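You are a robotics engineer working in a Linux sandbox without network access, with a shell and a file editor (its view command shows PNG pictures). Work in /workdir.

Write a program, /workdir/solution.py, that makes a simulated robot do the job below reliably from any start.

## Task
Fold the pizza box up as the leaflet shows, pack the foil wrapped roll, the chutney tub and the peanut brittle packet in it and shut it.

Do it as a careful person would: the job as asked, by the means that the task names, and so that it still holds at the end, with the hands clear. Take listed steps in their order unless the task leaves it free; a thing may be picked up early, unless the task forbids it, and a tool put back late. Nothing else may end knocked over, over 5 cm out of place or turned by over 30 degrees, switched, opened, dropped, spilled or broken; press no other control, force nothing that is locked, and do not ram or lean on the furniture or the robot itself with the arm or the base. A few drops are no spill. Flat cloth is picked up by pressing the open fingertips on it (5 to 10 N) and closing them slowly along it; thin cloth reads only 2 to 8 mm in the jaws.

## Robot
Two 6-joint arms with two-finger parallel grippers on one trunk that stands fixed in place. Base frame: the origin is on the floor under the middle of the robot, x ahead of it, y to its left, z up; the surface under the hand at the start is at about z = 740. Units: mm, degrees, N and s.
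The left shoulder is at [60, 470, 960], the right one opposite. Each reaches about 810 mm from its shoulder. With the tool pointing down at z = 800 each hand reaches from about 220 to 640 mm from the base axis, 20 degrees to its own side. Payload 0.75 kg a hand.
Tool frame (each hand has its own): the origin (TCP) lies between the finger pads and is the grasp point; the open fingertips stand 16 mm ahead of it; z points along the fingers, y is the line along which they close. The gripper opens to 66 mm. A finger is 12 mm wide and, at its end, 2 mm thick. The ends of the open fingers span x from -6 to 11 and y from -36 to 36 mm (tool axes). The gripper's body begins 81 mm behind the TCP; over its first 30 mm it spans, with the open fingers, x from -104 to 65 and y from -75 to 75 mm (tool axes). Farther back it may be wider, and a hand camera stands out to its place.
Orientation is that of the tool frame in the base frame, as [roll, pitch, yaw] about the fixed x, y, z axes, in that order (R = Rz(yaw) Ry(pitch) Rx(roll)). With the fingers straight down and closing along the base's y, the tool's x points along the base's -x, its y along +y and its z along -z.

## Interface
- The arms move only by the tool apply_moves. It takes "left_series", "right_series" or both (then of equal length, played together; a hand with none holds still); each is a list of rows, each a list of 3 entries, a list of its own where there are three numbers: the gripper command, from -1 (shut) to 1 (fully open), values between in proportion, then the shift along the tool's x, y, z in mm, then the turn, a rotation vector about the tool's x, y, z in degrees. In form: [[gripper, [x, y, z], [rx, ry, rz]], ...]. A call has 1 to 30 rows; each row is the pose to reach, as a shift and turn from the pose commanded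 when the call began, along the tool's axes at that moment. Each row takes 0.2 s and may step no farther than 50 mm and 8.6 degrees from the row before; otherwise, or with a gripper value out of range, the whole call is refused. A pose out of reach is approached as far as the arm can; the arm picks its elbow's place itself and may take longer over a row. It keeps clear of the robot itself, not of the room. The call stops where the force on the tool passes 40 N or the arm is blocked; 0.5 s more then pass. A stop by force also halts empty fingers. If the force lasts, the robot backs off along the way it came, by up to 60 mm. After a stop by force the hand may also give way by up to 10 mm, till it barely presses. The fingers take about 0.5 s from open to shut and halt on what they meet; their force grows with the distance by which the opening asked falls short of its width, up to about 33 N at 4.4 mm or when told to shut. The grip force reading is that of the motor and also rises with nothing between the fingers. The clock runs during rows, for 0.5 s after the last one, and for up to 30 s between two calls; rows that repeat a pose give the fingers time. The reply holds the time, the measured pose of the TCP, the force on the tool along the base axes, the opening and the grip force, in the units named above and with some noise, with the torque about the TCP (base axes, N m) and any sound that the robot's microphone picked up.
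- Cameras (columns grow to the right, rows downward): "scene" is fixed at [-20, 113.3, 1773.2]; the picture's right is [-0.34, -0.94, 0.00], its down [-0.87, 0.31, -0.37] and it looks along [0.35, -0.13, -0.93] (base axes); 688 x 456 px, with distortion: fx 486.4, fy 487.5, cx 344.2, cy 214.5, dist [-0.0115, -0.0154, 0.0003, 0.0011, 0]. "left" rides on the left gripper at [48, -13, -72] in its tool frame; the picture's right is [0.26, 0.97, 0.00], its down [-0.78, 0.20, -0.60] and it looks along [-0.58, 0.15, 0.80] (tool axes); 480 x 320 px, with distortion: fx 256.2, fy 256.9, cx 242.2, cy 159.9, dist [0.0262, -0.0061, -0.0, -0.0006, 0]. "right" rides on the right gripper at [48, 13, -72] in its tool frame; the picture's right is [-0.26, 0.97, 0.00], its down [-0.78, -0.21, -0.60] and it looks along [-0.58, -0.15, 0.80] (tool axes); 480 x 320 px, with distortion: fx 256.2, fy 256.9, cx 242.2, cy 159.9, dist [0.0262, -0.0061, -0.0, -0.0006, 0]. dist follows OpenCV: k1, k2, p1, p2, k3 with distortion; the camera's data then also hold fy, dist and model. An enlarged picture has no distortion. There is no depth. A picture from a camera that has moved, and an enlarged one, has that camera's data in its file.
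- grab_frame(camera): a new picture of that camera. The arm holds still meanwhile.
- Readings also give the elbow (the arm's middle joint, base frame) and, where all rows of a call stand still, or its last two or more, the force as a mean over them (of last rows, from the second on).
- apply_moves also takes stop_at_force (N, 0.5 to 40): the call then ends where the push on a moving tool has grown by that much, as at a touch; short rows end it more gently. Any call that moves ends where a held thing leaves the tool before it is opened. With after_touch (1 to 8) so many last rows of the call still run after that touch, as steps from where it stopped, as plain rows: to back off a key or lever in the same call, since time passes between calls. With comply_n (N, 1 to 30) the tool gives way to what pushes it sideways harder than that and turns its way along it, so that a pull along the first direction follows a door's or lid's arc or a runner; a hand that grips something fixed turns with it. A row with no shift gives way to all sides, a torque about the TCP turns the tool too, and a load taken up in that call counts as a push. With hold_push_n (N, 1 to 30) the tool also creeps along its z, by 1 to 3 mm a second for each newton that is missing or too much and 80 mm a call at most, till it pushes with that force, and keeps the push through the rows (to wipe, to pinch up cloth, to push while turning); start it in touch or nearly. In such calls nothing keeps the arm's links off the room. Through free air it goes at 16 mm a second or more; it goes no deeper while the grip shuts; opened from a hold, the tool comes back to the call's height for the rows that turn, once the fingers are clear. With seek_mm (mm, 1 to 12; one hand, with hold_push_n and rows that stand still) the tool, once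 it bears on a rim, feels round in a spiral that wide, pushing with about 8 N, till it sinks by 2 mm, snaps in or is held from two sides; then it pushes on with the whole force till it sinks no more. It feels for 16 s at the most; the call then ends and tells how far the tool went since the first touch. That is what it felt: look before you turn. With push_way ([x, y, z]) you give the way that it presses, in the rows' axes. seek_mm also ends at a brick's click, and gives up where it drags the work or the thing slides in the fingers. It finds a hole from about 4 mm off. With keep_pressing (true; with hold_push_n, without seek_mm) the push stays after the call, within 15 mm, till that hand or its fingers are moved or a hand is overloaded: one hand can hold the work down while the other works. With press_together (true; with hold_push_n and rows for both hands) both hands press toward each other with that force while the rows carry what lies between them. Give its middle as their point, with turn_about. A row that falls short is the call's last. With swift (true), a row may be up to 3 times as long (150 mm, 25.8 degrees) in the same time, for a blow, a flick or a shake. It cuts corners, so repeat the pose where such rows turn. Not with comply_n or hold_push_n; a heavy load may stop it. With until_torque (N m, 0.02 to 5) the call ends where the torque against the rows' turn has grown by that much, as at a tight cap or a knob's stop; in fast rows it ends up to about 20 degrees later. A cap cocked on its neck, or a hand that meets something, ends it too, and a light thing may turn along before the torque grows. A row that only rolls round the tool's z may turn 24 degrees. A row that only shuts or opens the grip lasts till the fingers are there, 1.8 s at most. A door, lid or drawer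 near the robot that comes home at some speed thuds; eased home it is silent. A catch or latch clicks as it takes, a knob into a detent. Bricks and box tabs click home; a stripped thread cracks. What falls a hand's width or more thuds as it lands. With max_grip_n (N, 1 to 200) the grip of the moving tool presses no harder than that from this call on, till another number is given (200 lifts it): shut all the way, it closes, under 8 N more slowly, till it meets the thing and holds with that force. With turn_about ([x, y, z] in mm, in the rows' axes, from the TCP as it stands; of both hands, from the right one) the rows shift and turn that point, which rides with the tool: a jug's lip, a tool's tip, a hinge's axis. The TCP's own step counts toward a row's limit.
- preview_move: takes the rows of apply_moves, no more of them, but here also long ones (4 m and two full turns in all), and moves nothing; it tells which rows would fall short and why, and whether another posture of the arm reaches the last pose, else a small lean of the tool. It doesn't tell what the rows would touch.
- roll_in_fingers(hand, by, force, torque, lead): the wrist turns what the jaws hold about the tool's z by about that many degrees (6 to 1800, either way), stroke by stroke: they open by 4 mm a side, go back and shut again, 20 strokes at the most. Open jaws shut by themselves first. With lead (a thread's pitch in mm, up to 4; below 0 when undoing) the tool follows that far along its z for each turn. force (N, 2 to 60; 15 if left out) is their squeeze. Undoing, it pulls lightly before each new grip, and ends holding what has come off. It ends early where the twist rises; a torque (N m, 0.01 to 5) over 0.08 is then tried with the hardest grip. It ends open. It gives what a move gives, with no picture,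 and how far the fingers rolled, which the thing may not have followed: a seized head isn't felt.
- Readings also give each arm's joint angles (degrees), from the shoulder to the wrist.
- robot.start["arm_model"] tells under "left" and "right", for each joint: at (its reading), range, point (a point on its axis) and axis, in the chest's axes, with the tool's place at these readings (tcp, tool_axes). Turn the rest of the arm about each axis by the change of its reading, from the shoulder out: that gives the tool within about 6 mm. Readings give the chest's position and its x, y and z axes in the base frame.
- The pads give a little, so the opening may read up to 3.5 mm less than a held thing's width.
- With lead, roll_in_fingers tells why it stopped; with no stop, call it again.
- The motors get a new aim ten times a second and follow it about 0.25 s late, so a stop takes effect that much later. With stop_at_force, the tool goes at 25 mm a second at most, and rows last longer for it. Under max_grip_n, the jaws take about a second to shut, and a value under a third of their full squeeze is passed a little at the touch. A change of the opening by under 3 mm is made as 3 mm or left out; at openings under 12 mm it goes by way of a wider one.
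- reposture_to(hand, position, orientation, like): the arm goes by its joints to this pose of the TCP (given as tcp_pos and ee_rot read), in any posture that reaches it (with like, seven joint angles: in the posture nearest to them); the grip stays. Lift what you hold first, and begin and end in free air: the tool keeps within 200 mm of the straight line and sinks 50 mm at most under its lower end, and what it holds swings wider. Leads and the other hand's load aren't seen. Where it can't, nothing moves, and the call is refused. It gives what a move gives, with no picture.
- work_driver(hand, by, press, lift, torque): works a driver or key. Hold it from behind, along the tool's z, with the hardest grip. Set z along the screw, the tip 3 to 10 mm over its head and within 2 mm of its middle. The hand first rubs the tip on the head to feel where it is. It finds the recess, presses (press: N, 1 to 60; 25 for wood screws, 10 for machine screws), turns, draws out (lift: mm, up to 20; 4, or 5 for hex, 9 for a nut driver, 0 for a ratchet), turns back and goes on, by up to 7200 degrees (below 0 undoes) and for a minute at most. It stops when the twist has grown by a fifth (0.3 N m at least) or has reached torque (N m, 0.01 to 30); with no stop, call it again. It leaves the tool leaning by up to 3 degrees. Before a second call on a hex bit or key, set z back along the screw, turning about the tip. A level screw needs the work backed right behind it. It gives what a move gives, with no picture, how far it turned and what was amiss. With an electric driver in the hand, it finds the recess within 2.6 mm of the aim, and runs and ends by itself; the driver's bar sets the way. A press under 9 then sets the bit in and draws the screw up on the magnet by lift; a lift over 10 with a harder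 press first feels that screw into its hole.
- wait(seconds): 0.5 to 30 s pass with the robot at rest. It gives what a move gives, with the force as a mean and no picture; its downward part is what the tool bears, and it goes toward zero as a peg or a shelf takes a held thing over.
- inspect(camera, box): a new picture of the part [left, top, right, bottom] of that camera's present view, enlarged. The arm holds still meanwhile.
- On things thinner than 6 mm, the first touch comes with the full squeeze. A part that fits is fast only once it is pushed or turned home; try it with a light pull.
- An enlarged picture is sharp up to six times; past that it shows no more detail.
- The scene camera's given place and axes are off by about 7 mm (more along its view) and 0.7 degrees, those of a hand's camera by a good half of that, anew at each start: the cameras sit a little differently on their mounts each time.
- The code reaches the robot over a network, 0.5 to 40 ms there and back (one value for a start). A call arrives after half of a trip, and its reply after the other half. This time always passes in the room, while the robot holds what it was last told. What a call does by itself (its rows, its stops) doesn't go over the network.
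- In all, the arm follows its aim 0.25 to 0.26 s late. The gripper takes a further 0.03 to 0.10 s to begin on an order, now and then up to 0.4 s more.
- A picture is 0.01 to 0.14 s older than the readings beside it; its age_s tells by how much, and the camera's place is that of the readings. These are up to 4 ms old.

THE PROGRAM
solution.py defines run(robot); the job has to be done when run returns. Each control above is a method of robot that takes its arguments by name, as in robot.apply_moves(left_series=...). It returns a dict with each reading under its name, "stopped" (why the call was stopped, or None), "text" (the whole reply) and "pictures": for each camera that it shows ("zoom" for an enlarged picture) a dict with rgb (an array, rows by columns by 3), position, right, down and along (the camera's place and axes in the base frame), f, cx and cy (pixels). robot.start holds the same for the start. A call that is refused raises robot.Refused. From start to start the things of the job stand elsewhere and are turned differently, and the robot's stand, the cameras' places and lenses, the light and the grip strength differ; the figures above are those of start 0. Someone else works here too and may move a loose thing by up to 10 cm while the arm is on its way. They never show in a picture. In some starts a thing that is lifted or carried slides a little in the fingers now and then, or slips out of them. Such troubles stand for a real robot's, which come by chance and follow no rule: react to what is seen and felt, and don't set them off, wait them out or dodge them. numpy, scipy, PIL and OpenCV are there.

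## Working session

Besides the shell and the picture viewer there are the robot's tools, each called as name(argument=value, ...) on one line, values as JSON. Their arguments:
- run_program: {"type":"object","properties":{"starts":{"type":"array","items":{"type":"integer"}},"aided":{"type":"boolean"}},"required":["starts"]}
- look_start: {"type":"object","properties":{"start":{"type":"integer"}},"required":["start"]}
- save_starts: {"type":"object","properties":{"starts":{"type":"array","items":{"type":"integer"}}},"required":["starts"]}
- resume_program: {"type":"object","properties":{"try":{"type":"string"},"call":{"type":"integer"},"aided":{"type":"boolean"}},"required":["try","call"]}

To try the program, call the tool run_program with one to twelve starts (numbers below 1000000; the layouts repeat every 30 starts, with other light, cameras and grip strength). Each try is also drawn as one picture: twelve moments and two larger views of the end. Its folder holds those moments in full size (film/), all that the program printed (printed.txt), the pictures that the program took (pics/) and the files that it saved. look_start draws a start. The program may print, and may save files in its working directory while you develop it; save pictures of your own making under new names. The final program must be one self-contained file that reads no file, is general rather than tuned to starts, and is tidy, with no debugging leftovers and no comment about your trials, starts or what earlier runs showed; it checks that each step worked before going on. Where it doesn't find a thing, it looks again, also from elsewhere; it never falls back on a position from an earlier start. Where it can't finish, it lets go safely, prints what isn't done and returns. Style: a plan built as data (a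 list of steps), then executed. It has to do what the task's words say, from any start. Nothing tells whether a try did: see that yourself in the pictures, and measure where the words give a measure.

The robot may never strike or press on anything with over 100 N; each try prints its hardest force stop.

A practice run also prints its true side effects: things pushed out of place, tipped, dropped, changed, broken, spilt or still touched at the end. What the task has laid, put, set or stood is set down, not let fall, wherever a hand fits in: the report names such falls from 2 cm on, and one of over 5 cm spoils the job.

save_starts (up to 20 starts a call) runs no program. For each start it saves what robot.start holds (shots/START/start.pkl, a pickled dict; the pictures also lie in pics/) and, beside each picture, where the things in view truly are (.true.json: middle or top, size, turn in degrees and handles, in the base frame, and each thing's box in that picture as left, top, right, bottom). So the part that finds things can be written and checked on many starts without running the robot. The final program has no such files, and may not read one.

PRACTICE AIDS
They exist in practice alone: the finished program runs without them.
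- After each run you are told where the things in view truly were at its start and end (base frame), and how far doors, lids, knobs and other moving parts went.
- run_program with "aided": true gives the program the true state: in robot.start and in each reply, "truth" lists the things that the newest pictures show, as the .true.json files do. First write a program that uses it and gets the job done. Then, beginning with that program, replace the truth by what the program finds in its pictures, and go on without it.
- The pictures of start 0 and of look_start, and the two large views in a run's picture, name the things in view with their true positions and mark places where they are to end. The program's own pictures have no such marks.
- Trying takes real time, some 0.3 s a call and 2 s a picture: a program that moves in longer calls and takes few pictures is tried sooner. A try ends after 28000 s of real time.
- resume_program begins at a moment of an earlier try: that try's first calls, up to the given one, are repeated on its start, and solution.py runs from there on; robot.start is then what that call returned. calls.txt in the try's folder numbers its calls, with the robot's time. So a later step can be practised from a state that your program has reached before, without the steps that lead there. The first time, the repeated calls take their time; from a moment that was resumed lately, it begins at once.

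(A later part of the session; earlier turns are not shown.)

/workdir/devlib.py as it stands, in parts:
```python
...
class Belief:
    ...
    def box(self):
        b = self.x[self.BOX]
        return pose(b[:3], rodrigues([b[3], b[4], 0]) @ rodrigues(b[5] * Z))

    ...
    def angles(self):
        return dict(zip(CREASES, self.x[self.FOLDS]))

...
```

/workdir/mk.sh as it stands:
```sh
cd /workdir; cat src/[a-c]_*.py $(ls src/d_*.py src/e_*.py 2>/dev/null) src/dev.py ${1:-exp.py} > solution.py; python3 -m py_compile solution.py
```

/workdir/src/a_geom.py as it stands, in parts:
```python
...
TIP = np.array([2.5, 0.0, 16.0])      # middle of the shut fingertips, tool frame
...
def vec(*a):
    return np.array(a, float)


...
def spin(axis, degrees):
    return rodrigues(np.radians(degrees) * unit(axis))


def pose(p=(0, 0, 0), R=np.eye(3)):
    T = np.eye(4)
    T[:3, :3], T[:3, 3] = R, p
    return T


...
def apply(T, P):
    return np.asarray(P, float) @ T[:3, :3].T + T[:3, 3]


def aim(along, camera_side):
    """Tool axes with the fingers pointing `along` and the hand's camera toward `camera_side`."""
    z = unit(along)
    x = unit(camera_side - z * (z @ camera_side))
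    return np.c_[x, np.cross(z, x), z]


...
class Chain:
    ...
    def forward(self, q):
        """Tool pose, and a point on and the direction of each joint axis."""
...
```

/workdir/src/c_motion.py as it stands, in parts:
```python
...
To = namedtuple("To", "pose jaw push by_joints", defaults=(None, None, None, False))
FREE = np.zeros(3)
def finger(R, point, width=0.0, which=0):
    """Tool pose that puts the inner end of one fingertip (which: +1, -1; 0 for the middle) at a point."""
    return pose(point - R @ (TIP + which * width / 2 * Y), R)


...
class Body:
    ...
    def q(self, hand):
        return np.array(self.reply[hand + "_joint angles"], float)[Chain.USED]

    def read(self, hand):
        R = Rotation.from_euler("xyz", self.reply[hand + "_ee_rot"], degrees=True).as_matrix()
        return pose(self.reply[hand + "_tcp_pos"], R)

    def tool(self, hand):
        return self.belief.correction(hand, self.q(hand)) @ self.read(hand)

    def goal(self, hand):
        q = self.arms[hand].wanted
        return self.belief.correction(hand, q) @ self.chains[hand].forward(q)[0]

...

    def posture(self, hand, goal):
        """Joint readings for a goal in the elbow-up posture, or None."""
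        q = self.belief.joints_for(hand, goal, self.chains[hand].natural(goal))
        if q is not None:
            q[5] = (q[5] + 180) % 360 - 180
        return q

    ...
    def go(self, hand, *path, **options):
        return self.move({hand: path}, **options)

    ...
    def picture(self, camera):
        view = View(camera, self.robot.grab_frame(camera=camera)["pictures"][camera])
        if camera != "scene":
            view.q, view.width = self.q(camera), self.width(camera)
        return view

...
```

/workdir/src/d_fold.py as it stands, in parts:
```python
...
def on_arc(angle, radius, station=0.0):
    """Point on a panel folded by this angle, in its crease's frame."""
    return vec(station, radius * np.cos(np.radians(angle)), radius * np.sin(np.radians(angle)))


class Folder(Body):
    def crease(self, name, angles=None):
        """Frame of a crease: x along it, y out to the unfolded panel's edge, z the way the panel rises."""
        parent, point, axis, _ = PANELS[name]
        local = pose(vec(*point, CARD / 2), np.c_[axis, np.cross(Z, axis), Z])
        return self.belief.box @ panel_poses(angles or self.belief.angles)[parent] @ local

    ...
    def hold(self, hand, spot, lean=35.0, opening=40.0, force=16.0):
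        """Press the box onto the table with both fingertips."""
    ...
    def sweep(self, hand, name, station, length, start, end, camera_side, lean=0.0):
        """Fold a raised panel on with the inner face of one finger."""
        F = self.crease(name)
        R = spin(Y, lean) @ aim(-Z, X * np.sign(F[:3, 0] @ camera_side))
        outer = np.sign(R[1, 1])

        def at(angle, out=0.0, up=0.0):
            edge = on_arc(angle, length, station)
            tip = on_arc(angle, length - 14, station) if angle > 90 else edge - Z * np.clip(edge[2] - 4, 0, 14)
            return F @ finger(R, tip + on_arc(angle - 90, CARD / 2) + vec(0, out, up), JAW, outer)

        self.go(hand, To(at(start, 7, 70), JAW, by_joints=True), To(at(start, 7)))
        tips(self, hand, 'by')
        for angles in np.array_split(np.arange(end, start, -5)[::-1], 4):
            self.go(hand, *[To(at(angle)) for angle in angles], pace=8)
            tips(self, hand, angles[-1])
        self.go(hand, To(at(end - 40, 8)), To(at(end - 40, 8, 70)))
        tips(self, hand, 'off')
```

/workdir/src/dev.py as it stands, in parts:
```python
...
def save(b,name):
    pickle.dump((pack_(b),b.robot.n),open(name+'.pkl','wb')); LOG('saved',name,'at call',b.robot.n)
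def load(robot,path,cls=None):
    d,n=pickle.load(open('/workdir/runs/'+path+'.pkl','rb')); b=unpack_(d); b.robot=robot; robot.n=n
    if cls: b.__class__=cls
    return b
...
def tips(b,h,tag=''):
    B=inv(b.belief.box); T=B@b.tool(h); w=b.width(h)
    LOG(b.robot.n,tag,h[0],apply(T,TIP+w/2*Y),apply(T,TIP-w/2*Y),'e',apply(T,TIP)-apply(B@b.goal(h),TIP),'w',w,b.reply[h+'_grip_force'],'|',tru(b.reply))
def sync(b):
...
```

```bash
cd /workdir && cat runs/020_start28/log.txt
```

```text
28 touch r [ 74.2 -39.4   1.6] [140.1 -39.1  -1.2] e [-0.1  0.8 -1.4] w 65.9 0.0 | box [367, -97, 741] 3 t0 
29 press r [ 75.6 -40.5   1.5] [132.8 -40.5  -1.2] e [ 0.5 -0.4 -1.5] w 57.3 0.9 | box [367, -98, 741] 3 t0 
30 tilt r [ 75.3 -40.5   1.6] [132.5 -40.6  -1.2] e [ 0.1 -0.6 -1.6] w 57.3 0.6 | box [367, -97, 741] 3 t0 
31 tilt r [ 75.  -40.8   1.4] [132.2 -41.   -0.8] e [-0.1 -0.9 -1.7] w 57.3 1.1 | box [367, -98, 741] 3 t0 fs=1
32 shut r [ 74.7 -40.8   1.5] [131.6 -41.1  -0.6] e [-0.6 -1.  -1.5] w 56.9 8.7 | box [366, -98, 741] 3 t0 fs=1
33 5 r [ 74.5 -41.1   1.6] [131.  -41.4   5.9] e [-0.9 -1.2 -1.5] w 56.7 8.1 | box [366, -98, 741] 3 t0 fs=8
34 12 r [ 74.5 -41.1   1.8] [129.7 -41.4  13. ] e [-1.  -1.2 -1.3] w 56.3 9.1 | box [366, -98, 741] 3 t0 fs=16
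35 20 r [ 74.7 -41.1   2.1] [127.  -41.3  20.9] e [-1.  -1.2 -0.9] w 55.6 8.9 | box [366, -98, 741] 3 t0 fs=26
36 28 r [ 79.5 -41.8   2.6] [113.1 -42.   19.9] e [-3.9 -1.9 -4.7] w 37.8 0.0 | box [365, -98, 741] 3 t0 fs=10
37 36 r [ 85.1 -43.    3.7] [ 96.9 -43.   11.9] e [ -7.   -3.  -11.3] w 14.3 0.1 | box [369, -98, 741] 2 t0 fs=10
38 52.0 r [ 86.2 -46.2   3.6] [ 86.2 -46.2   3.6] e [ -6.   -6.2 -20.6] w 0.0 3.3 | box [367, -99, 741] 2 t0 fs=10
39 off r [ 69.  -41.5  72.5] [134.9 -41.5  72.5] e [ 0.2 -1.5 -0.3] w 65.9 0.0 | box [362, -97, 741] 2 t0 fs=10
46 touch r [-140.5  -21.    -1.4] [-74.8 -21.4   1.3] e [-0.4 -1.2 -1.7] w 65.7 0.0 | box [362, -97, 741] 2 t0 fs=10
47 press r [-132.   -19.8   -1. ] [-75.8 -20.    1.4] e [-0.2  0.1 -1.4] w 56.3 0.0 | box [361, -95, 741] 2 t0 fs=10
48 shut r [-131.   -19.4   -1.2] [-75.6 -19.5   1.4] e [ 0.4  0.6 -1.5] w 55.4 9.1 | box [362, -95, 741] 2 t0 fs=10
49 5 r [-130.8  -19.4    6.4] [-75.8 -19.6   1.8] e [ 0.4  0.5 -1.2] w 55.2 8.0 | box [362, -95, 741] 2 t0 ns=8 fs=10
50 12 r [-129.8  -19.2   12.7] [-75.9 -19.4   1.6] e [ 0.2  0.7 -1.5] w 55.0 7.9 | box [362, -95, 741] 2 t0 ns=16 fs=10
51 20 r [-126.8  -19.    19.7] [-78.2 -18.9   2.1] e [-0.6  1.1 -1.5] w 51.7 6.5 | box [362, -95, 741] 2 t0 ns=24 fs=10
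52 28 r [-122.4  -18.3   24.8] [-79.5 -18.2   2.5] e [-0.8  1.7 -2.3] w 48.3 8.4 | box [364, -95, 741] 2 t0 ns=30 fs=10
53 36 r [-116.5  -17.6   30.7] [-77.7 -17.6   3.3] e [ 0.8  2.4 -2.1] w 47.5 9.4 | box [367, -94, 741] 2 t0 ns=37 fs=10
54 52.0 r [-106.7  -17.6   40.3] [-77.  -17.5   3.7] e [ 0.4  2.5 -2.2] w 47.2 9.7 | box [367, -94, 741] 2 t0 ns=53 fs=10
STOP 55 stopped in row 1 (right hand): the force on the tool passed its limit at 40 N (the readings are from after the stop); the commanded pose is now the measured one
55 off r [-91.6 -18.1  19. ] [-91.6 -18.1  19. ] e [-0.4  0.3 -0.3] w 0.0 26.1 | box [369, -93, 741] 2 t0 ns=22 fs=10
saved lifted at call 55
```

```bash
cd /workdir && python3 - <<'E'
s=open('src/d_fold.py').read()
s=s.replace("np.array_split(np.arange(end, start, -5)[::-1], 4)","np.array_split(np.arange(end, start, -5)[::-1], 2)")
s=s.replace("        tips(self, hand, 'by')\n","")
open('src/d_fold.py','w').write(s)
E
cat > exp.py <<'E'
def main(robot):
    b=load(robot,'020_start28/lifted'); bel=b.belief; sync(b)
    T=b.tool('right'); b.go('right',To(pose(60*Z)@T,66),To(bel.box@pose((0,-150,120),aim(-Z,-Y))),max_grip_n=200); sync(b)
    b.hold('left',(0,70),45,force=24); sync(b)
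    for a in (60,90,115,140):
        b.sweep('right','near side',-62,50.5,bel.angles['near side'],a,-Y,lean=-15); sync(b)
    b.sweep('right','far side',62,50.5,bel.angles['far side'],140,-Y,lean=15); sync(b)
    b.picture('left'); robot.wait(seconds=10); b.picture('scene'); tips(b,'right')
    save(b,'sides')
E
sh mk.sh
```

```text
(no output)
```

resume_program(try="020_start28", call=55, aided=true)

```text
start 28: the program ran to its end; ended at 155 s after 26 calls; force stops 1, the hardest at 40 N; side effects: snack box is still touched; picture: runs/021_start28/film.png
truly, at the start (base frame, mm): pizza box middle [367.0, -97.0, 741.0], turned -177.0 degrees; foil wrapped roll middle [512.0, 101.0, 752.0], turned -179.0 degrees; pizza box inside top [367.0, -99.0, 743.0], turned -177.0 degrees; chutney tub middle [312.0, 158.0, 752.0], turned 116.0 degrees; peanut brittle packet middle [435.0, 197.0, 749.0], turned -162.0 degrees; pizza box right side middle [260.0, -103.0, 741.0], turned to -0.0 degrees (shut 90.0, open 0.0); pizza box back wall middle [374.0, -209.0, 741.0], turned to -0.0 degrees (shut 90.0, open 0.0); pizza box right back ear middle [267.0, -215.0, 741.0], turned to 0.0 degrees (shut 90.0, open 0.0); pizza box front wall middle [361.0, 15.0, 741.0], turned to -0.0 degrees (shut 90.0, open 0.0); pizza box left side middle [474.0, -91.0, 741.0], turned to -0.0 degrees (shut 90.0, open 0.0); pizza box right front ear middle [254.0, 9.0, 741.0], turned to -0.0 degrees (shut 90.0, open 0.0); pizza box wall top middle [359.0, 44.0, 741.0], turned to -0.0 degrees (shut 90.0, open 0.0); pizza box left back ear middle [480.0, -202.0, 741.0], turned to 0.0 degrees (shut 90.0, open 0.0); pizza box inner wall middle [357.0, 73.0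, 741.0], turned to -0.0 degrees (shut 90.0, open 0.0); pizza box lid middle [380.0, -316.0, 741.0], turned to 0.0 degrees (shut 90.0, open 0.0); pizza box left front ear middle [467.0, 22.0, 741.0], turned to -0.0 degrees (shut 90.0, open 0.0)
truly, at the end (base frame, mm): pizza box middle [366.0, -96.0, 741.0], turned 180.0 degrees; foil wrapped roll middle [512.0, 101.0, 752.0], turned -179.0 degrees; pizza box inside top [366.0, -98.0, 743.0], turned 180.0 degrees; chutney tub middle [312.0, 158.0, 752.0], turned 116.0 degrees; peanut brittle packet middle [435.0, 197.0, 749.0], turned -162.0 degrees; pizza box front wall middle [366.0, 16.0, 742.0], turned to 0.6 degrees (shut 90.0, open 0.0); pizza box wall top middle [366.0, 45.0, 742.0], turned to -0.1 degrees (shut 90.0, open 0.0); pizza box inner wall middle [366.0, 73.0, 742.0], turned to -0.0 degrees (shut 90.0, open 0.0); pizza box right front ear middle [273.0, 17.0, 764.0], turned to -0.0 degrees (shut 90.0, open 0.0); pizza box left front ear middle [464.0, 16.0, 761.0], turned to -0.1 degrees (shut 90.0, open 0.0); pizza box right side middle [273.0, -96.0, 765.0], turned to 63.9 degrees (shut 90.0, open 0.0); pizza box left back ear middle [463.0, -208.0, 761.0], turned to 0.0 degrees (shut 90.0, open 0.0); pizza box left side middle [464.0, -96.0, 761.0], turned to 49.7 degrees (shut 90.0, open 0.0); pizza box back wall middle [365.0, -208.0, 742.0], turned to 0.0 degrees (shut 90.0, open 0.0); pizza box right back ear middle [273.0, -208.0, 764.0], turned to 0.1 degrees (shut 90.0, open 0.0); pizza box left lid wing middle [462.0, -319.0, 742.0], turned to 0.0 degrees (shut 90.0, open 0.0)
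truly, parts that move: pizza box right side turns from 90 (shut) to 0 (open) degrees: -0 at the start, -0 to 128.8 on the way, 63.9 at the end; pizza box back wall turns from 90 (shut) to 0 (open) degrees: -0 at the start, -0.3 to 0.2 on the way, 0 at the end; pizza box right back ear turns from 90 (shut) to 0 (open) degrees: 0 at the start, 0 to 0.1 on the way, 0.1 at the end; pizza box front wall turns from 90 (shut) to 0 (open) degrees: -0 at the start, -0 to 0.8 on the way, 0.6 at the end; pizza box left side turns from 90 (shut) to 0 (open) degrees: -0 at the start, -0 to 102.2 on the way, 49.7 at the end; pizza box right front ear turns from 90 (shut) to 0 (open) degrees: -0 at the start, -0 to -0 on the way, -0 at the end; pizza box wall top turns from 90 (shut) to 0 (open) degrees: -0 at the start, -0.1 to -0 on the way, -0.1 at the end; pizza box left back ear turns from 90 (shut) to 0 (open) degrees: 0 at the start, 0 to 0.1 on the way, 0 at the end
```

```bash
cd /workdir && cat runs/021_start28/log.txt
```

```text
58 hold l [17.4 65.7  5.4] [-22.7  65.9   5.3] e [-2.7 -4.2  0.4] w 40.1 0.5 | box [369, -94, 741] 2 t0 ns=22 fs=10
60 40.0 r [-126.6  -63.2   17.9] [-60.7 -62.7  17.2] e [-5.5 -1.  -1.3] w 65.9 0.0 | box [369, -94, 741] 2 t0 ns=26 fs=10
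61 60.0 r [-120.1  -63.3   28.1] [-54.2 -62.   26.6] e [-12.2  -0.6  -3.1] w 65.9 0.5 | box [370, -94, 741] 2 t0 ns=39 fs=10
62 off r [-139.2  -63.4   75.6] [-73.3 -63.1  75.2] e [-1.8 -1.3  1.3] w 65.9 0.0 | box [370, -94, 741] 2 t0 ns=23 fs=10
64 55.0 r [-119.8  -62.3   27.3] [-53.9 -61.2  26.3] e [-8.2  0.3 -1.2] w 65.9 0.0 | box [370, -94, 741] 2 t0 ns=41 fs=10
65 90.0 r [-95.8 -59.6  37.9] [-29.9 -58.3  36.5] e [-12.9   3.1  -0.7] w 65.9 0.1 | box [372, -93, 741] 3 t0 ns=71 fs=10
66 off r [-124.3  -61.1   94.3] [-58.4 -61.1  93.9] e [-1.3  0.9 -1.1] w 65.9 0.0 | box [372, -93, 741] 3 t0 ns=33 fs=10
68 75.0 r [-104.2  -61.1   36.9] [-38.3 -60.   35.7] e [-8.3  1.4  0.5] w 65.9 0.0 | box [372, -93, 741] 3 t0 ns=64 fs=10
69 115.0 r [-76.1 -59.2  36.4] [-10.3 -58.5  35.2] e [-8.9  3.2  0.8] w 65.9 0.3 | box [372, -93, 741] 3 t0 ns=100 fs=10
70 off r [-104.2  -59.8  107.7] [-38.3 -60.  107.5] e [-0.3  2.1  1.8] w 65.9 0.0 | box [372, -93, 741] 3 t0 ns=48 fs=10
72 95.0 r [-86.6 -61.2  38.9] [-20.7 -60.4  37.9] e [-6.9  1.2  0.5] w 65.9 0.0 | box [372, -93, 741] 3 t0 ns=85 fs=10
73 140.0 r [-60.1 -60.2  29.9] [  5.8 -59.8  29.1] e [-5.7  2.   3.6] w 65.9 0.1 | box [372, -93, 741] 3 t0 ns=129 fs=10
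74 off r [-85.3 -62.3 108.9] [-19.5 -62.2 108.3] e [-0.9 -0.3  1. ] w 65.9 0.1 | box [372, -93, 741] 3 t0 ns=64 fs=10
76 75.0 r [ 37.1 -69.3  36.5] [103.  -70.8  36.6] e [ 7.1 -8.1  0.7] w 65.9 0.5 | box [366, -96, 742] 0 t0 ns=64 fs=54 front=1
77 140.0 r [ -0.  -65.9  34.6] [ 65.9 -67.1  36.1] e [11.5 -4.5  9.4] w 65.9 0.0 | box [366, -96, 741] 0 t0 ns=64 fs=102 front=1
78 off r [ 18.9 -62.6 107. ] [ 84.8 -62.7 106.5] e [ 0.3 -0.7 -0.8] w 65.9 0.0 | box [366, -96, 741] 0 t0 ns=64 fs=50 front=1
81  r [ 28.1 -58.6 107. ] [ 94.  -55.3 106.5] e [ 0.3 -0.6 -0.8] w 65.9 0.0 | box [366, -96, 741] 0 t0 ns=64 fs=50 front=1
saved sides at call 81
```

```bash
cd /workdir
python3 - <<'E'
s=open('src/c_motion.py').read()
s=s.replace('''    def posture(self''','''    def felt(self, hand):
        """The force that the fingertips exert, judged by how far the joints have given."""
        arm = self.arms[hand]
        T, points, axes = arm.chain.forward(self.q(hand))
        give = arm.chain.GIVE[:, None] * np.cross(axes, apply(T, TIP) - points) / 1000
        return arm.push + np.linalg.lstsq(give, arm.wanted - self.q(hand), rcond=None)[0]

    def posture(self''')
open('src/c_motion.py','w').write(s)
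s=open('src/dev.py').read()
s=s.replace("'w',w,b.reply[h+'_grip_force'],'|'","'F',np.round(B[:3,:3]@b.felt(h)).astype(int),'w',w,b.reply[h+'_grip_force'],'|'")
open('src/dev.py','w').write(s)
E
cat > exp.py <<'E'
def main(robot):
    b=load(robot,'021_start28/sides'); bel=b.belief; sync(b); h='right'
    b.go('left',To(push=FREE),To(pose(30*Z)@b.goal('left')))
    b.hold('left',(15,40),45,opening=60,force=24); sync(b)
    F=b.crease('near side'); R=spin(Y,-35)@aim(-Z,X*np.sign(F[:3,0]@-Y)); outer=np.sign(R[1,1])
    def at(a,r=40,up=0): return F@finger(R,on_arc(a,r,-15)+on_arc(a-90,2)+vec(0,0,up),40,outer)
    b.go(h,To(at(45,46,60),40,by_joints=True),To(at(45,46))); tips(b,h)
    for a in (90,110,130,150,170,180,190,200,210):
        b.go(h,To(at(a-10)),To(at(a)),pace=8); tips(b,h,a)
    b.picture('left'); b.picture('scene')
    b.go(h,*[To(at(a)) for a in (170,140,110,80,60)],To(at(60,46,50)),pace=12); tips(b,h,'off')
    robot.wait(seconds=10); b.picture('scene'); tips(b,'right')
    save(b,'sides')
E
sh mk.sh
```

```text
(no output)
```

resume_program(try="021_start28", call=81, aided=true)

```text
start 28: the program ran to its end; ended at 155 s after 1 calls; force stops 1, the hardest at 40 N; side effects: snack box is still touched; picture: runs/022_start28/film.png
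truly, at the start (base frame, mm): pizza box middle [367.0, -97.0, 741.0], turned -177.0 degrees; foil wrapped roll middle [512.0, 101.0, 752.0], turned -179.0 degrees; pizza box inside top [367.0, -99.0, 743.0], turned -177.0 degrees; chutney tub middle [312.0, 158.0, 752.0], turned 116.0 degrees; peanut brittle packet middle [435.0, 197.0, 749.0], turned -162.0 degrees; pizza box right side middle [260.0, -103.0, 741.0], turned to -0.0 degrees (shut 90.0, open 0.0); pizza box back wall middle [374.0, -209.0, 741.0], turned to -0.0 degrees (shut 90.0, open 0.0); pizza box right back ear middle [267.0, -215.0, 741.0], turned to 0.0 degrees (shut 90.0, open 0.0); pizza box front wall middle [361.0, 15.0, 741.0], turned to -0.0 degrees (shut 90.0, open 0.0); pizza box left side middle [474.0, -91.0, 741.0], turned to -0.0 degrees (shut 90.0, open 0.0); pizza box right front ear middle [254.0, 9.0, 741.0], turned to -0.0 degrees (shut 90.0, open 0.0); pizza box wall top middle [359.0, 44.0, 741.0], turned to -0.0 degrees (shut 90.0, open 0.0); pizza box left back ear middle [480.0, -202.0, 741.0], turned to 0.0 degrees (shut 90.0, open 0.0); pizza box inner wall middle [357.0, 73.0, 741.0], turned to -0.0 degrees (shut 90.0, open 0.0); pizza box lid middle [380.0, -316.0, 741.0], turned to 0.0 degrees (shut 90.0, open 0.0); pizza box left front ear middle [467.0, 22.0, 741.0], turned to -0.0 degrees (shut 90.0, open 0.0)
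truly, at the end (base frame, mm): pizza box middle [366.0, -96.0, 741.0], turned 180.0 degrees; foil wrapped roll middle [512.0, 101.0, 752.0], turned -179.0 degrees; pizza box inside top [366.0, -98.0, 743.0], turned 180.0 degrees; chutney tub middle [312.0, 158.0, 752.0], turned 116.0 degrees; peanut brittle packet middle [435.0, 197.0, 749.0], turned -162.0 degrees; pizza box front wall middle [366.0, 16.0, 742.0], turned to 0.6 degrees (shut 90.0, open 0.0); pizza box wall top middle [366.0, 45.0, 742.0], turned to -0.1 degrees (shut 90.0, open 0.0); pizza box inner wall middle [366.0, 73.0, 742.0], turned to -0.0 degrees (shut 90.0, open 0.0); pizza box right front ear middle [273.0, 17.0, 764.0], turned to -0.0 degrees (shut 90.0, open 0.0); pizza box left front ear middle [464.0, 16.0, 761.0], turned to -0.1 degrees (shut 90.0, open 0.0); pizza box right side middle [273.0, -96.0, 765.0], turned to 63.9 degrees (shut 90.0, open 0.0); pizza box left back ear middle [463.0, -208.0, 761.0], turned to 0.0 degrees (shut 90.0, open 0.0); pizza box left side middle [464.0, -96.0, 761.0], turned to 49.7 degrees (shut 90.0, open 0.0); pizza box back wall middle [365.0, -208.0, 742.0], turned to 0.0 degrees (shut 90.0, open 0.0); pizza box right back ear middle [273.0, -208.0, 764.0], turned to 0.1 degrees (shut 90.0, open 0.0); pizza box left lid wing middle [462.0, -319.0, 742.0], turned to 0.0 degrees (shut 90.0, open 0.0)
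truly, parts that move: pizza box right side turns from 90 (shut) to 0 (open) degrees: -0 at the start, -0 to 128.8 on the way, 63.9 at the end; pizza box back wall turns from 90 (shut) to 0 (open) degrees: -0 at the start, -0.3 to 0.2 on the way, 0 at the end; pizza box right back ear turns from 90 (shut) to 0 (open) degrees: 0 at the start, 0 to 0.1 on the way, 0.1 at the end; pizza box front wall turns from 90 (shut) to 0 (open) degrees: -0 at the start, -0 to 0.8 on the way, 0.6 at the end; pizza box left side turns from 90 (shut) to 0 (open) degrees: -0 at the start, -0 to 102.2 on the way, 49.7 at the end; pizza box right front ear turns from 90 (shut) to 0 (open) degrees: -0 at the start, -0 to -0 on the way, -0 at the end; pizza box wall top turns from 90 (shut) to 0 (open) degrees: -0 at the start, -0.1 to -0 on the way, -0.1 at the end; pizza box left back ear turns from 90 (shut) to 0 (open) degrees: 0 at the start, 0 to 0.1 on the way, 0 at the end
r=getattr(s.robot,name)(**kw); s.n+=1; s.last=r
           ~~~~~~~~~~~~^^
Refused: row 1 steps farther than a row can; nothing moved
```

```bash
cd /workdir && cat runs/022_start28/log.txt; ls runs/022_start28/pics | tail -6
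```

```text
Traceback (most recent call last):
  File "solution.py", line 783, in run
    try: main(r)
         ~~~~^^^
  File "solution.py", line 811, in main
    b.go('left',To(push=FREE),To(pose(30*Z)@b.goal('left')))
    ~~~~^^^^^^^^^^^^^^^^^^^^^^^^^^^^^^^^^^^^^^^^^^^^^^^^^^^^
  File "solution.py", line 624, in go
    return self.move({hand: path}, **options)
           ~~~~~~~~~^^^^^^^^^^^^^^^^^^^^^^^^^
  File "solution.py", line 616, in move
    self.reply = self.robot.apply_moves(**series, **options)
                 ~~~~~~~~~~~~~~~~~~~~~~^^^^^^^^^^^^^^^^^^^^^
  File "solution.py", line 745, in f
    r=getattr(s.robot,name)(**kw); s.n+=1; s.last=r
Refused: row 1 steps farther than a row can; nothing moved

107_scene.json
107_scene.png
```

```bash
cd /workdir && wc -l src/*.py exp.py
```

```text
  217 src/a_geom.py
  281 src/b_vision.py
  150 src/c_motion.py
   77 src/d_fold.py
   83 src/dev.py
   13 exp.py
  821 total
```

```bash
cd /workdir && cat src/a_geom.py src/c_motion.py
```

```text
from collections import namedtuple

import cv2
import numpy as np
from scipy.ndimage import map_coordinates
from scipy.spatial import cKDTree
from scipy.spatial.transform import Rotation

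TABLE = 740.0
CARD = 2.8
HANDS = ("left", "right")
TIP = np.array([2.5, 0.0, 16.0])      # middle of the shut fingertips, tool frame
JAW = 66.0


class Trouble(Exception):
    """A step cannot be finished."""


# ---------------------------------------------------------------- poses

def vec(*a):
    return np.array(a, float)


def unit(v):
    return np.asarray(v, float) / np.linalg.norm(v)


def rodrigues(v):
    return cv2.Rodrigues(np.asarray(v, float))[0]


def rotvec(R):
    return Rotation.from_matrix(R).as_rotvec()


def spin(axis, degrees):
    return rodrigues(np.radians(degrees) * unit(axis))


def pose(p=(0, 0, 0), R=np.eye(3)):
    T = np.eye(4)
    T[:3, :3], T[:3, 3] = R, p
    return T


def nudge(x):
    """Pose from a shift and a rotation vector."""
    return pose(x[:3], rodrigues(x[3:6]))


def hinge(point, axis, degrees):
    R = spin(axis, degrees)
    return pose(point - R @ point, R)


def apply(T, P):
    return np.asarray(P, float) @ T[:3, :3].T + T[:3, 3]


def aim(along, camera_side):
    """Tool axes with the fingers pointing `along` and the hand's camera toward `camera_side`."""
    z = unit(along)
    x = unit(camera_side - z * (z @ camera_side))
    return np.c_[x, np.cross(z, x), z]


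def blend(A, B, t):
    turn = rodrigues(t * rotvec(A[:3, :3].T @ B[:3, :3]))
    return pose(A[:3, 3] + t * (B[:3, 3] - A[:3, 3]), A[:3, :3] @ turn)


def gap(A, B):
    """Distance (mm) and angle (degrees) between two poses."""
    return np.linalg.norm(A[:3, 3] - B[:3, 3]), np.degrees(np.linalg.norm(rotvec(A[:3, :3].T @ B[:3, :3])))


X, Y, Z = np.eye(3)
DOWN = aim(-Z, -X)
inv = np.linalg.inv


# ---------------------------------------------------------------- the blank
# Box frame: origin under the middle of the floor panel, y toward the front wall, z up.

def both_halves(half):
    return half + [(-x, y) for x, y in half[::-1]]


def make_panels():
    """name -> (parent, point on the crease, crease axis, outline when flat)"""
    panels = {
        "floor": (None, None, None, both_halves([(81.5, -86.5), (81.5, 86.5)])),
        "front": ("floor", (0, 86.5), X, both_halves([(81.5, 86.5), (82.7, 93), (82.7, 137.6)])),
        "top": ("front", (0, 137.6), X, both_halves([(78.5, 137.6), (78.5, 144.3)])),
        "inner": ("top", (0, 144.3), X, both_halves(
            [(78.5, 144.3), (75.5, 192), (62, 192), (60, 195), (30, 195), (28, 192)])),
        "back": ("floor", (0, -86.5), -X, both_halves([(81, -137.7), (81, -86.5)])),
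        "lid": ("back", (0, -137.7), -X, both_halves([(77, -300), (77, -137.7)])),
        "flap": ("lid", (0, -300), -X, both_halves([(60, -343), (71.5, -300)])),
    }
    side = [(81.5, -83.2), (132, -83.2), (132, 83.2), (81.5, 83.2)]
    ear = [(84.7, 83.2), (130.2, 83.2), (130.2, 121), (120.2, 142), (84.7, 142)]
    wing = [(77, -293), (119.6, -277), (119.6, -191), (111, -175), (101, -160), (92, -150.5), (84, -145.5), (77, -144)]
    for s, name in SIDES.items():
        def put(points, sy=1):
            return [(s * x, sy * y) for x, y in points][::s * sy]
        panels[name + " side"] = ("floor", (s * 81.5, 0), -s * Y, put(side))
        panels[name + " front ear"] = (name + " side", (0, 83.2), X, put(ear))
        panels[name + " back ear"] = (name + " side", (0, -83.2), -X, put(ear, -1))
        panels[name + " wing"] = ("lid", (s * 77, 0), -s * Y, put(wing))
    return panels


SIDES = {1: "far", -1: "near"}
PANELS = make_panels()
CREASES = list(PANELS)[1:]
SLOTS = [[(s * x, y) for x, y in [(26.5, 77), (26.5, 81.5), (63, 81.5), (63, 77)]][::s] for s in SIDES]


def panel_poses(angles):
    """Where each flat panel has gone, in the box frame, at these crease angles."""
    poses = {"floor": np.eye(4)}
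    for name in CREASES:
        parent, point, axis, _ = PANELS[name]
        poses[name] = poses[parent] @ hinge(vec(*point, CARD / 2), axis, angles.get(name, 0.0))
    return poses


def carried_by(name, crease):
    return name is not None and (name == crease or carried_by(PANELS[name][0], crease))


def sample_edges():
    points, tangents, owners = [], [], []
    for i, (name, panel) in enumerate(PANELS.items()):
        for outline in [panel[3]] + (SLOTS if name == "floor" else []):
            outline = np.array(outline, float)
            for a, b in zip(outline, np.roll(outline, -1, 0)):
                n = max(1, int(np.linalg.norm(b - a) / 1.5))
                for z in (0, CARD):
                    points += [[*(a + (k + 0.5) / n * (b - a)), z] for k in range(n)]
                    tangents += [[*unit(b - a), 0]] * n
                    owners += [i] * n
    return np.array(points), np.array(tangents), np.array(owners)


EDGE_POINTS, EDGE_TANGENTS, EDGE_OWNERS = sample_edges()
CARRIED = np.array([[carried_by(name, crease) for crease in CREASES] for name in PANELS])


# ---------------------------------------------------------------- the arms

class Chain:
    """Kinematics of one arm; joint angles in degrees."""
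    USED = [0, 1, 3, 4, 5, 6]
    GIVE = vec(0.2, 0.15, 0.1, 0.57, 0.33, 0.5)             # degrees per N m
    FRICTION = vec(0.13, 0.12, 0.19, 0.19, 0.18, 0.15)      # degrees
    FRICTION_PER_LOAD = vec(0, 0.095, 0.07, 0, 0, 0)

    def __init__(self, model, chest):
        def pick(key):
            return np.array(model[key], float)[self.USED]
        self.zero, self.range = pick("at"), pick("range")
        self.points = pick("point") + chest
        self.axes = np.array([unit(a) for a in pick("axis")])
        self.tool = pose(model["tcp"] + chest, Rotation.from_matrix(np.transpose(model["tool_axes"])).as_matrix())

    def forward(self, q):
        """Tool pose, and a point on and the direction of each joint axis."""
        T, points, axes = np.eye(4), [], []
        for point, axis, angle in zip(self.points, self.axes, q - self.zero):
            points.append(apply(T, point))
            axes.append(T[:3, :3] @ axis)
            T = T @ hinge(point, axis, angle)
        return T @ self.tool, np.array(points), np.array(axes)

    def solve(self, goal, q):
        """Joint angles near q that reach the goal, or None."""
        q = np.array(q, float)
        for _ in range(40):
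            T, points, axes = self.forward(q)
            miss = np.r_[goal[:3, 3] - T[:3, 3], 200 * cv2.Rodrigues(goal[:3, :3] @ T[:3, :3].T)[0].ravel()]
            if np.linalg.norm(miss) < 0.05:
                return q
            J = np.r_[np.cross(axes, T[:3, 3] - points).T, 200 * axes.T]
            step = np.linalg.solve(J.T @ J + 10 * np.eye(6), J.T @ miss)
            q += np.degrees(step * min(1, 0.3 / np.abs(step).max()))
        return None

    def lag(self, q, push):
        """Degrees by which each joint gives under the arm's weight and a push (N) of the fingertips,
        and by which friction holds it back."""
        T, points, axes = self.forward(q)
        loads = [(points[1:3].mean(0), -7.8 * Z), (points[2:4].mean(0), -4.9 * Z), (points[3:5].mean(0), -3.9 * Z),
                 (points[4] + 100 * T[:3, 2], -6.6 * Z), (apply(T, TIP), -push)]
        torque = vec(*(sum(np.cross(at - points[j], force) @ axes[j] for at, force in loads[max(j - 1, 0):]) / 1000
                       for j in range(6)))
        return self.GIVE * torque, self.FRICTION + self.FRICTION_PER_LOAD * np.abs(torque)

    def natural(self, goal):
        """A first guess at the elbow-up posture for a goal."""
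        reach = apply(goal, (0, 0, -200)) - self.points[1]
        start = self.points[4] - self.points[1]
        swing = np.degrees(np.arctan2(np.cross(start, reach)[2], start[:2] @ reach[:2])) * self.axes[0][2]
        q = vec(self.zero[0] + swing, 30, 85, 0, 65, 0)
        T, _, axes = self.forward(q)
        q[5] = np.degrees(np.arctan2(np.cross(T[:3, 0], goal[:3, 0]) @ axes[5], T[:3, 0] @ goal[:3, 0]))
        return q

    def margin(self, q):
        """Degrees left to the nearest joint limit or to a straight elbow."""
        if q is None:
            return -90.0
        return min((q - self.range[:, 0]).min(), (self.range[:, 1] - q).min(), q[2] - 20)


# ---------------------------------------------------------------- the robot

# A waypoint: tool pose, jaw opening, push of the fingertips (N); None keeps what was.
To = namedtuple("To", "pose jaw push by_joints", defaults=(None, None, None, False))
FREE = np.zeros(3)


def finger(R, point, width=0.0, which=0):
    """Tool pose that puts the inner end of one fingertip (which: +1, -1; 0 for the middle) at a point."""
    return pose(point - R @ (TIP + which * width / 2 * Y), R)


class Arm:
    """What one arm has been told."""

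    def __init__(self, chain, q):
        self.chain, self.jaw = chain, JAW
        self.restart(q)

    def restart(self, q):
        """Go on from where the arm stands."""
        self.wanted, self.push, self.way, self.trim = q, FREE, np.zeros(6), np.zeros(6)
        self.aim = q - self.chain.lag(q, FREE)[0]
        self.sent = self.chain.forward(self.aim)[0]

    def command(self, q, push):
        """The pose to ask for so that the joints come to q in spite of load and friction."""
        give, friction = self.chain.lag(q, push)
        self.way = np.clip(self.way + (q - give - self.aim) / 0.15, -1, 1)
        self.wanted, self.push, self.aim = q, push, q - give
        return self.chain.forward(self.aim + friction * self.way + self.trim)[0]


class Body:
    """The robot, driven in true coordinates."""

    def __init__(self, robot):
        self.robot, self.reply = robot, robot.start
        chest = np.array(robot.start["chest position"], float)
        self.chains = {h: Chain(robot.start["arm_model"][h], chest) for h in HANDS}
        self.arms = {h: Arm(self.chains[h], self.q(h)) for h in HANDS}
        for arm in self.arms.values():
            if gap(arm.sent, pose(R=DOWN))[1] < 1.5:
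                arm.sent[:3, :3] = DOWN
        self.belief = Belief(self.chains)
        self.overview = View("scene", robot.start["pictures"]["scene"])

    def q(self, hand):
        return np.array(self.reply[hand + "_joint angles"], float)[Chain.USED]

    def read(self, hand):
        R = Rotation.from_euler("xyz", self.reply[hand + "_ee_rot"], degrees=True).as_matrix()
        return pose(self.reply[hand + "_tcp_pos"], R)

    def tool(self, hand):
        return self.belief.correction(hand, self.q(hand)) @ self.read(hand)

    def goal(self, hand):
        q = self.arms[hand].wanted
        return self.belief.correction(hand, q) @ self.chains[hand].forward(q)[0]

    def width(self, hand):
        return self.reply[hand + "_grip_width"]

    def felt(self, hand):
        """The force that the fingertips exert, judged by how far the joints have given."""
        arm = self.arms[hand]
        T, points, axes = arm.chain.forward(self.q(hand))
        give = arm.chain.GIVE[:, None] * np.cross(axes, apply(T, TIP) - points) / 1000
        return arm.push + np.linalg.lstsq(give, arm.wanted - self.q(hand), rcond=None)[0]

    def posture(self, hand, goal):
        """Joint readings for a goal in the elbow-up posture, or None."""
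        q = self.belief.joints_for(hand, goal, self.chains[hand].natural(goal))
        if q is not None:
            q[5] = (q[5] + 180) % 360 - 180
        return q

    def rows(self, hand, path, pace):
        """Waypoints cut into steps of (joint readings, opening, push)."""
        arm, rows = self.arms[hand], []
        here, q, jaw, push = self.goal(hand), arm.wanted, arm.jaw, arm.push
        for to in path:
            goal, jaw, new_push = (old if new is None else new for old, new in zip((here, jaw, push), to))
            far, turn = gap(here, goal)
            far = max(far, np.linalg.norm(new_push - push))
            if to.by_joints:
                end = self.posture(hand, goal)
                n = 1 if end is None else int(max(far / pace, np.abs(end - q).max() / 5, turn / 5)) + 1
                steps = [end] if end is None else list(np.linspace(q, end, n + 1)[1:])
            else:
                n, steps = int(max(far / pace, turn / min(6, pace / 2))) + 1, []
                for i in range(n):
                    steps.append(q if q is None else self.belief.joints_for(hand, blend(here, goal, (i + 1) / n), q))
                    q = steps[-1]
            if min(map(arm.chain.margin, steps)) < 0:
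                raise Trouble(f"the {hand} hand cannot reach {goal[:3, 3].round()}")
            rows += [(step, jaw, push + (new_push - push) * (i + 1) / n) for i, step in enumerate(steps)]
            here, q, push = goal, steps[-1], new_push
        return rows

    def move(self, paths, pace=30.0, **options):
        """Run the hands' waypoints together. False if the robot stopped."""
        plans = {h: self.rows(h, path, pace) for h, path in paths.items()}
        count = max(map(len, plans.values()))
        for first in range(0, count, 30):
            series = {}
            for h, rows in plans.items():
                arm, series[h + "_series"] = self.arms[h], []
                back = inv(arm.sent)
                for i in range(first, min(first + 30, count)):
                    q, arm.jaw, push = rows[min(i, len(rows) - 1)]
                    arm.sent = arm.command(q, push)
                    step = back @ arm.sent
                    turn = np.degrees(rotvec(step[:3, :3]))
                    series[h + "_series"].append([2 * arm.jaw / JAW - 1, step[:3, 3].tolist(), turn.tolist()])
            self.reply = self.robot.apply_moves(**series, **options)
            if self.reply["stopped"]:
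                for h in plans:
                    self.arms[h].restart(self.q(h))
                return False
        return True

    def go(self, hand, *path, **options):
        return self.move({hand: path}, **options)

    def settle(self, hand, within=1.2):
        """Work against friction until the hand stands at its goal."""
        arm = self.arms[hand]
        for _ in range(5):
            if np.linalg.norm(apply(self.tool(hand), TIP) - apply(self.goal(hand), TIP)) < within:
                break
            miss = np.clip(arm.wanted - self.q(hand), -1.5, 1.5)
            arm.trim = arm.trim + 0.8 * miss
            arm.way = np.where(np.abs(miss) > 0.15, np.sign(miss), arm.way)
            self.go(hand, To())

    def picture(self, camera):
        view = View(camera, self.robot.grab_frame(camera=camera)["pictures"][camera])
        if camera != "scene":
            view.q, view.width = self.q(camera), self.width(camera)
        return view

    def enlarged(self, points, margin=10):
        """An enlarged scene picture that holds these points."""
        uv = self.overview.pixels(apply(inv(self.belief.eye(self.overview)), points))
        size = self.overview.rgb.shape[1::-1]
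        box = np.r_[np.clip(uv.min(0) - margin, 0, np.subtract(size, 40)), np.clip(uv.max(0) + margin, 40, size)]
        return View("scene", self.robot.inspect(camera="scene", box=[int(b) for b in box])["pictures"]["zoom"])
```

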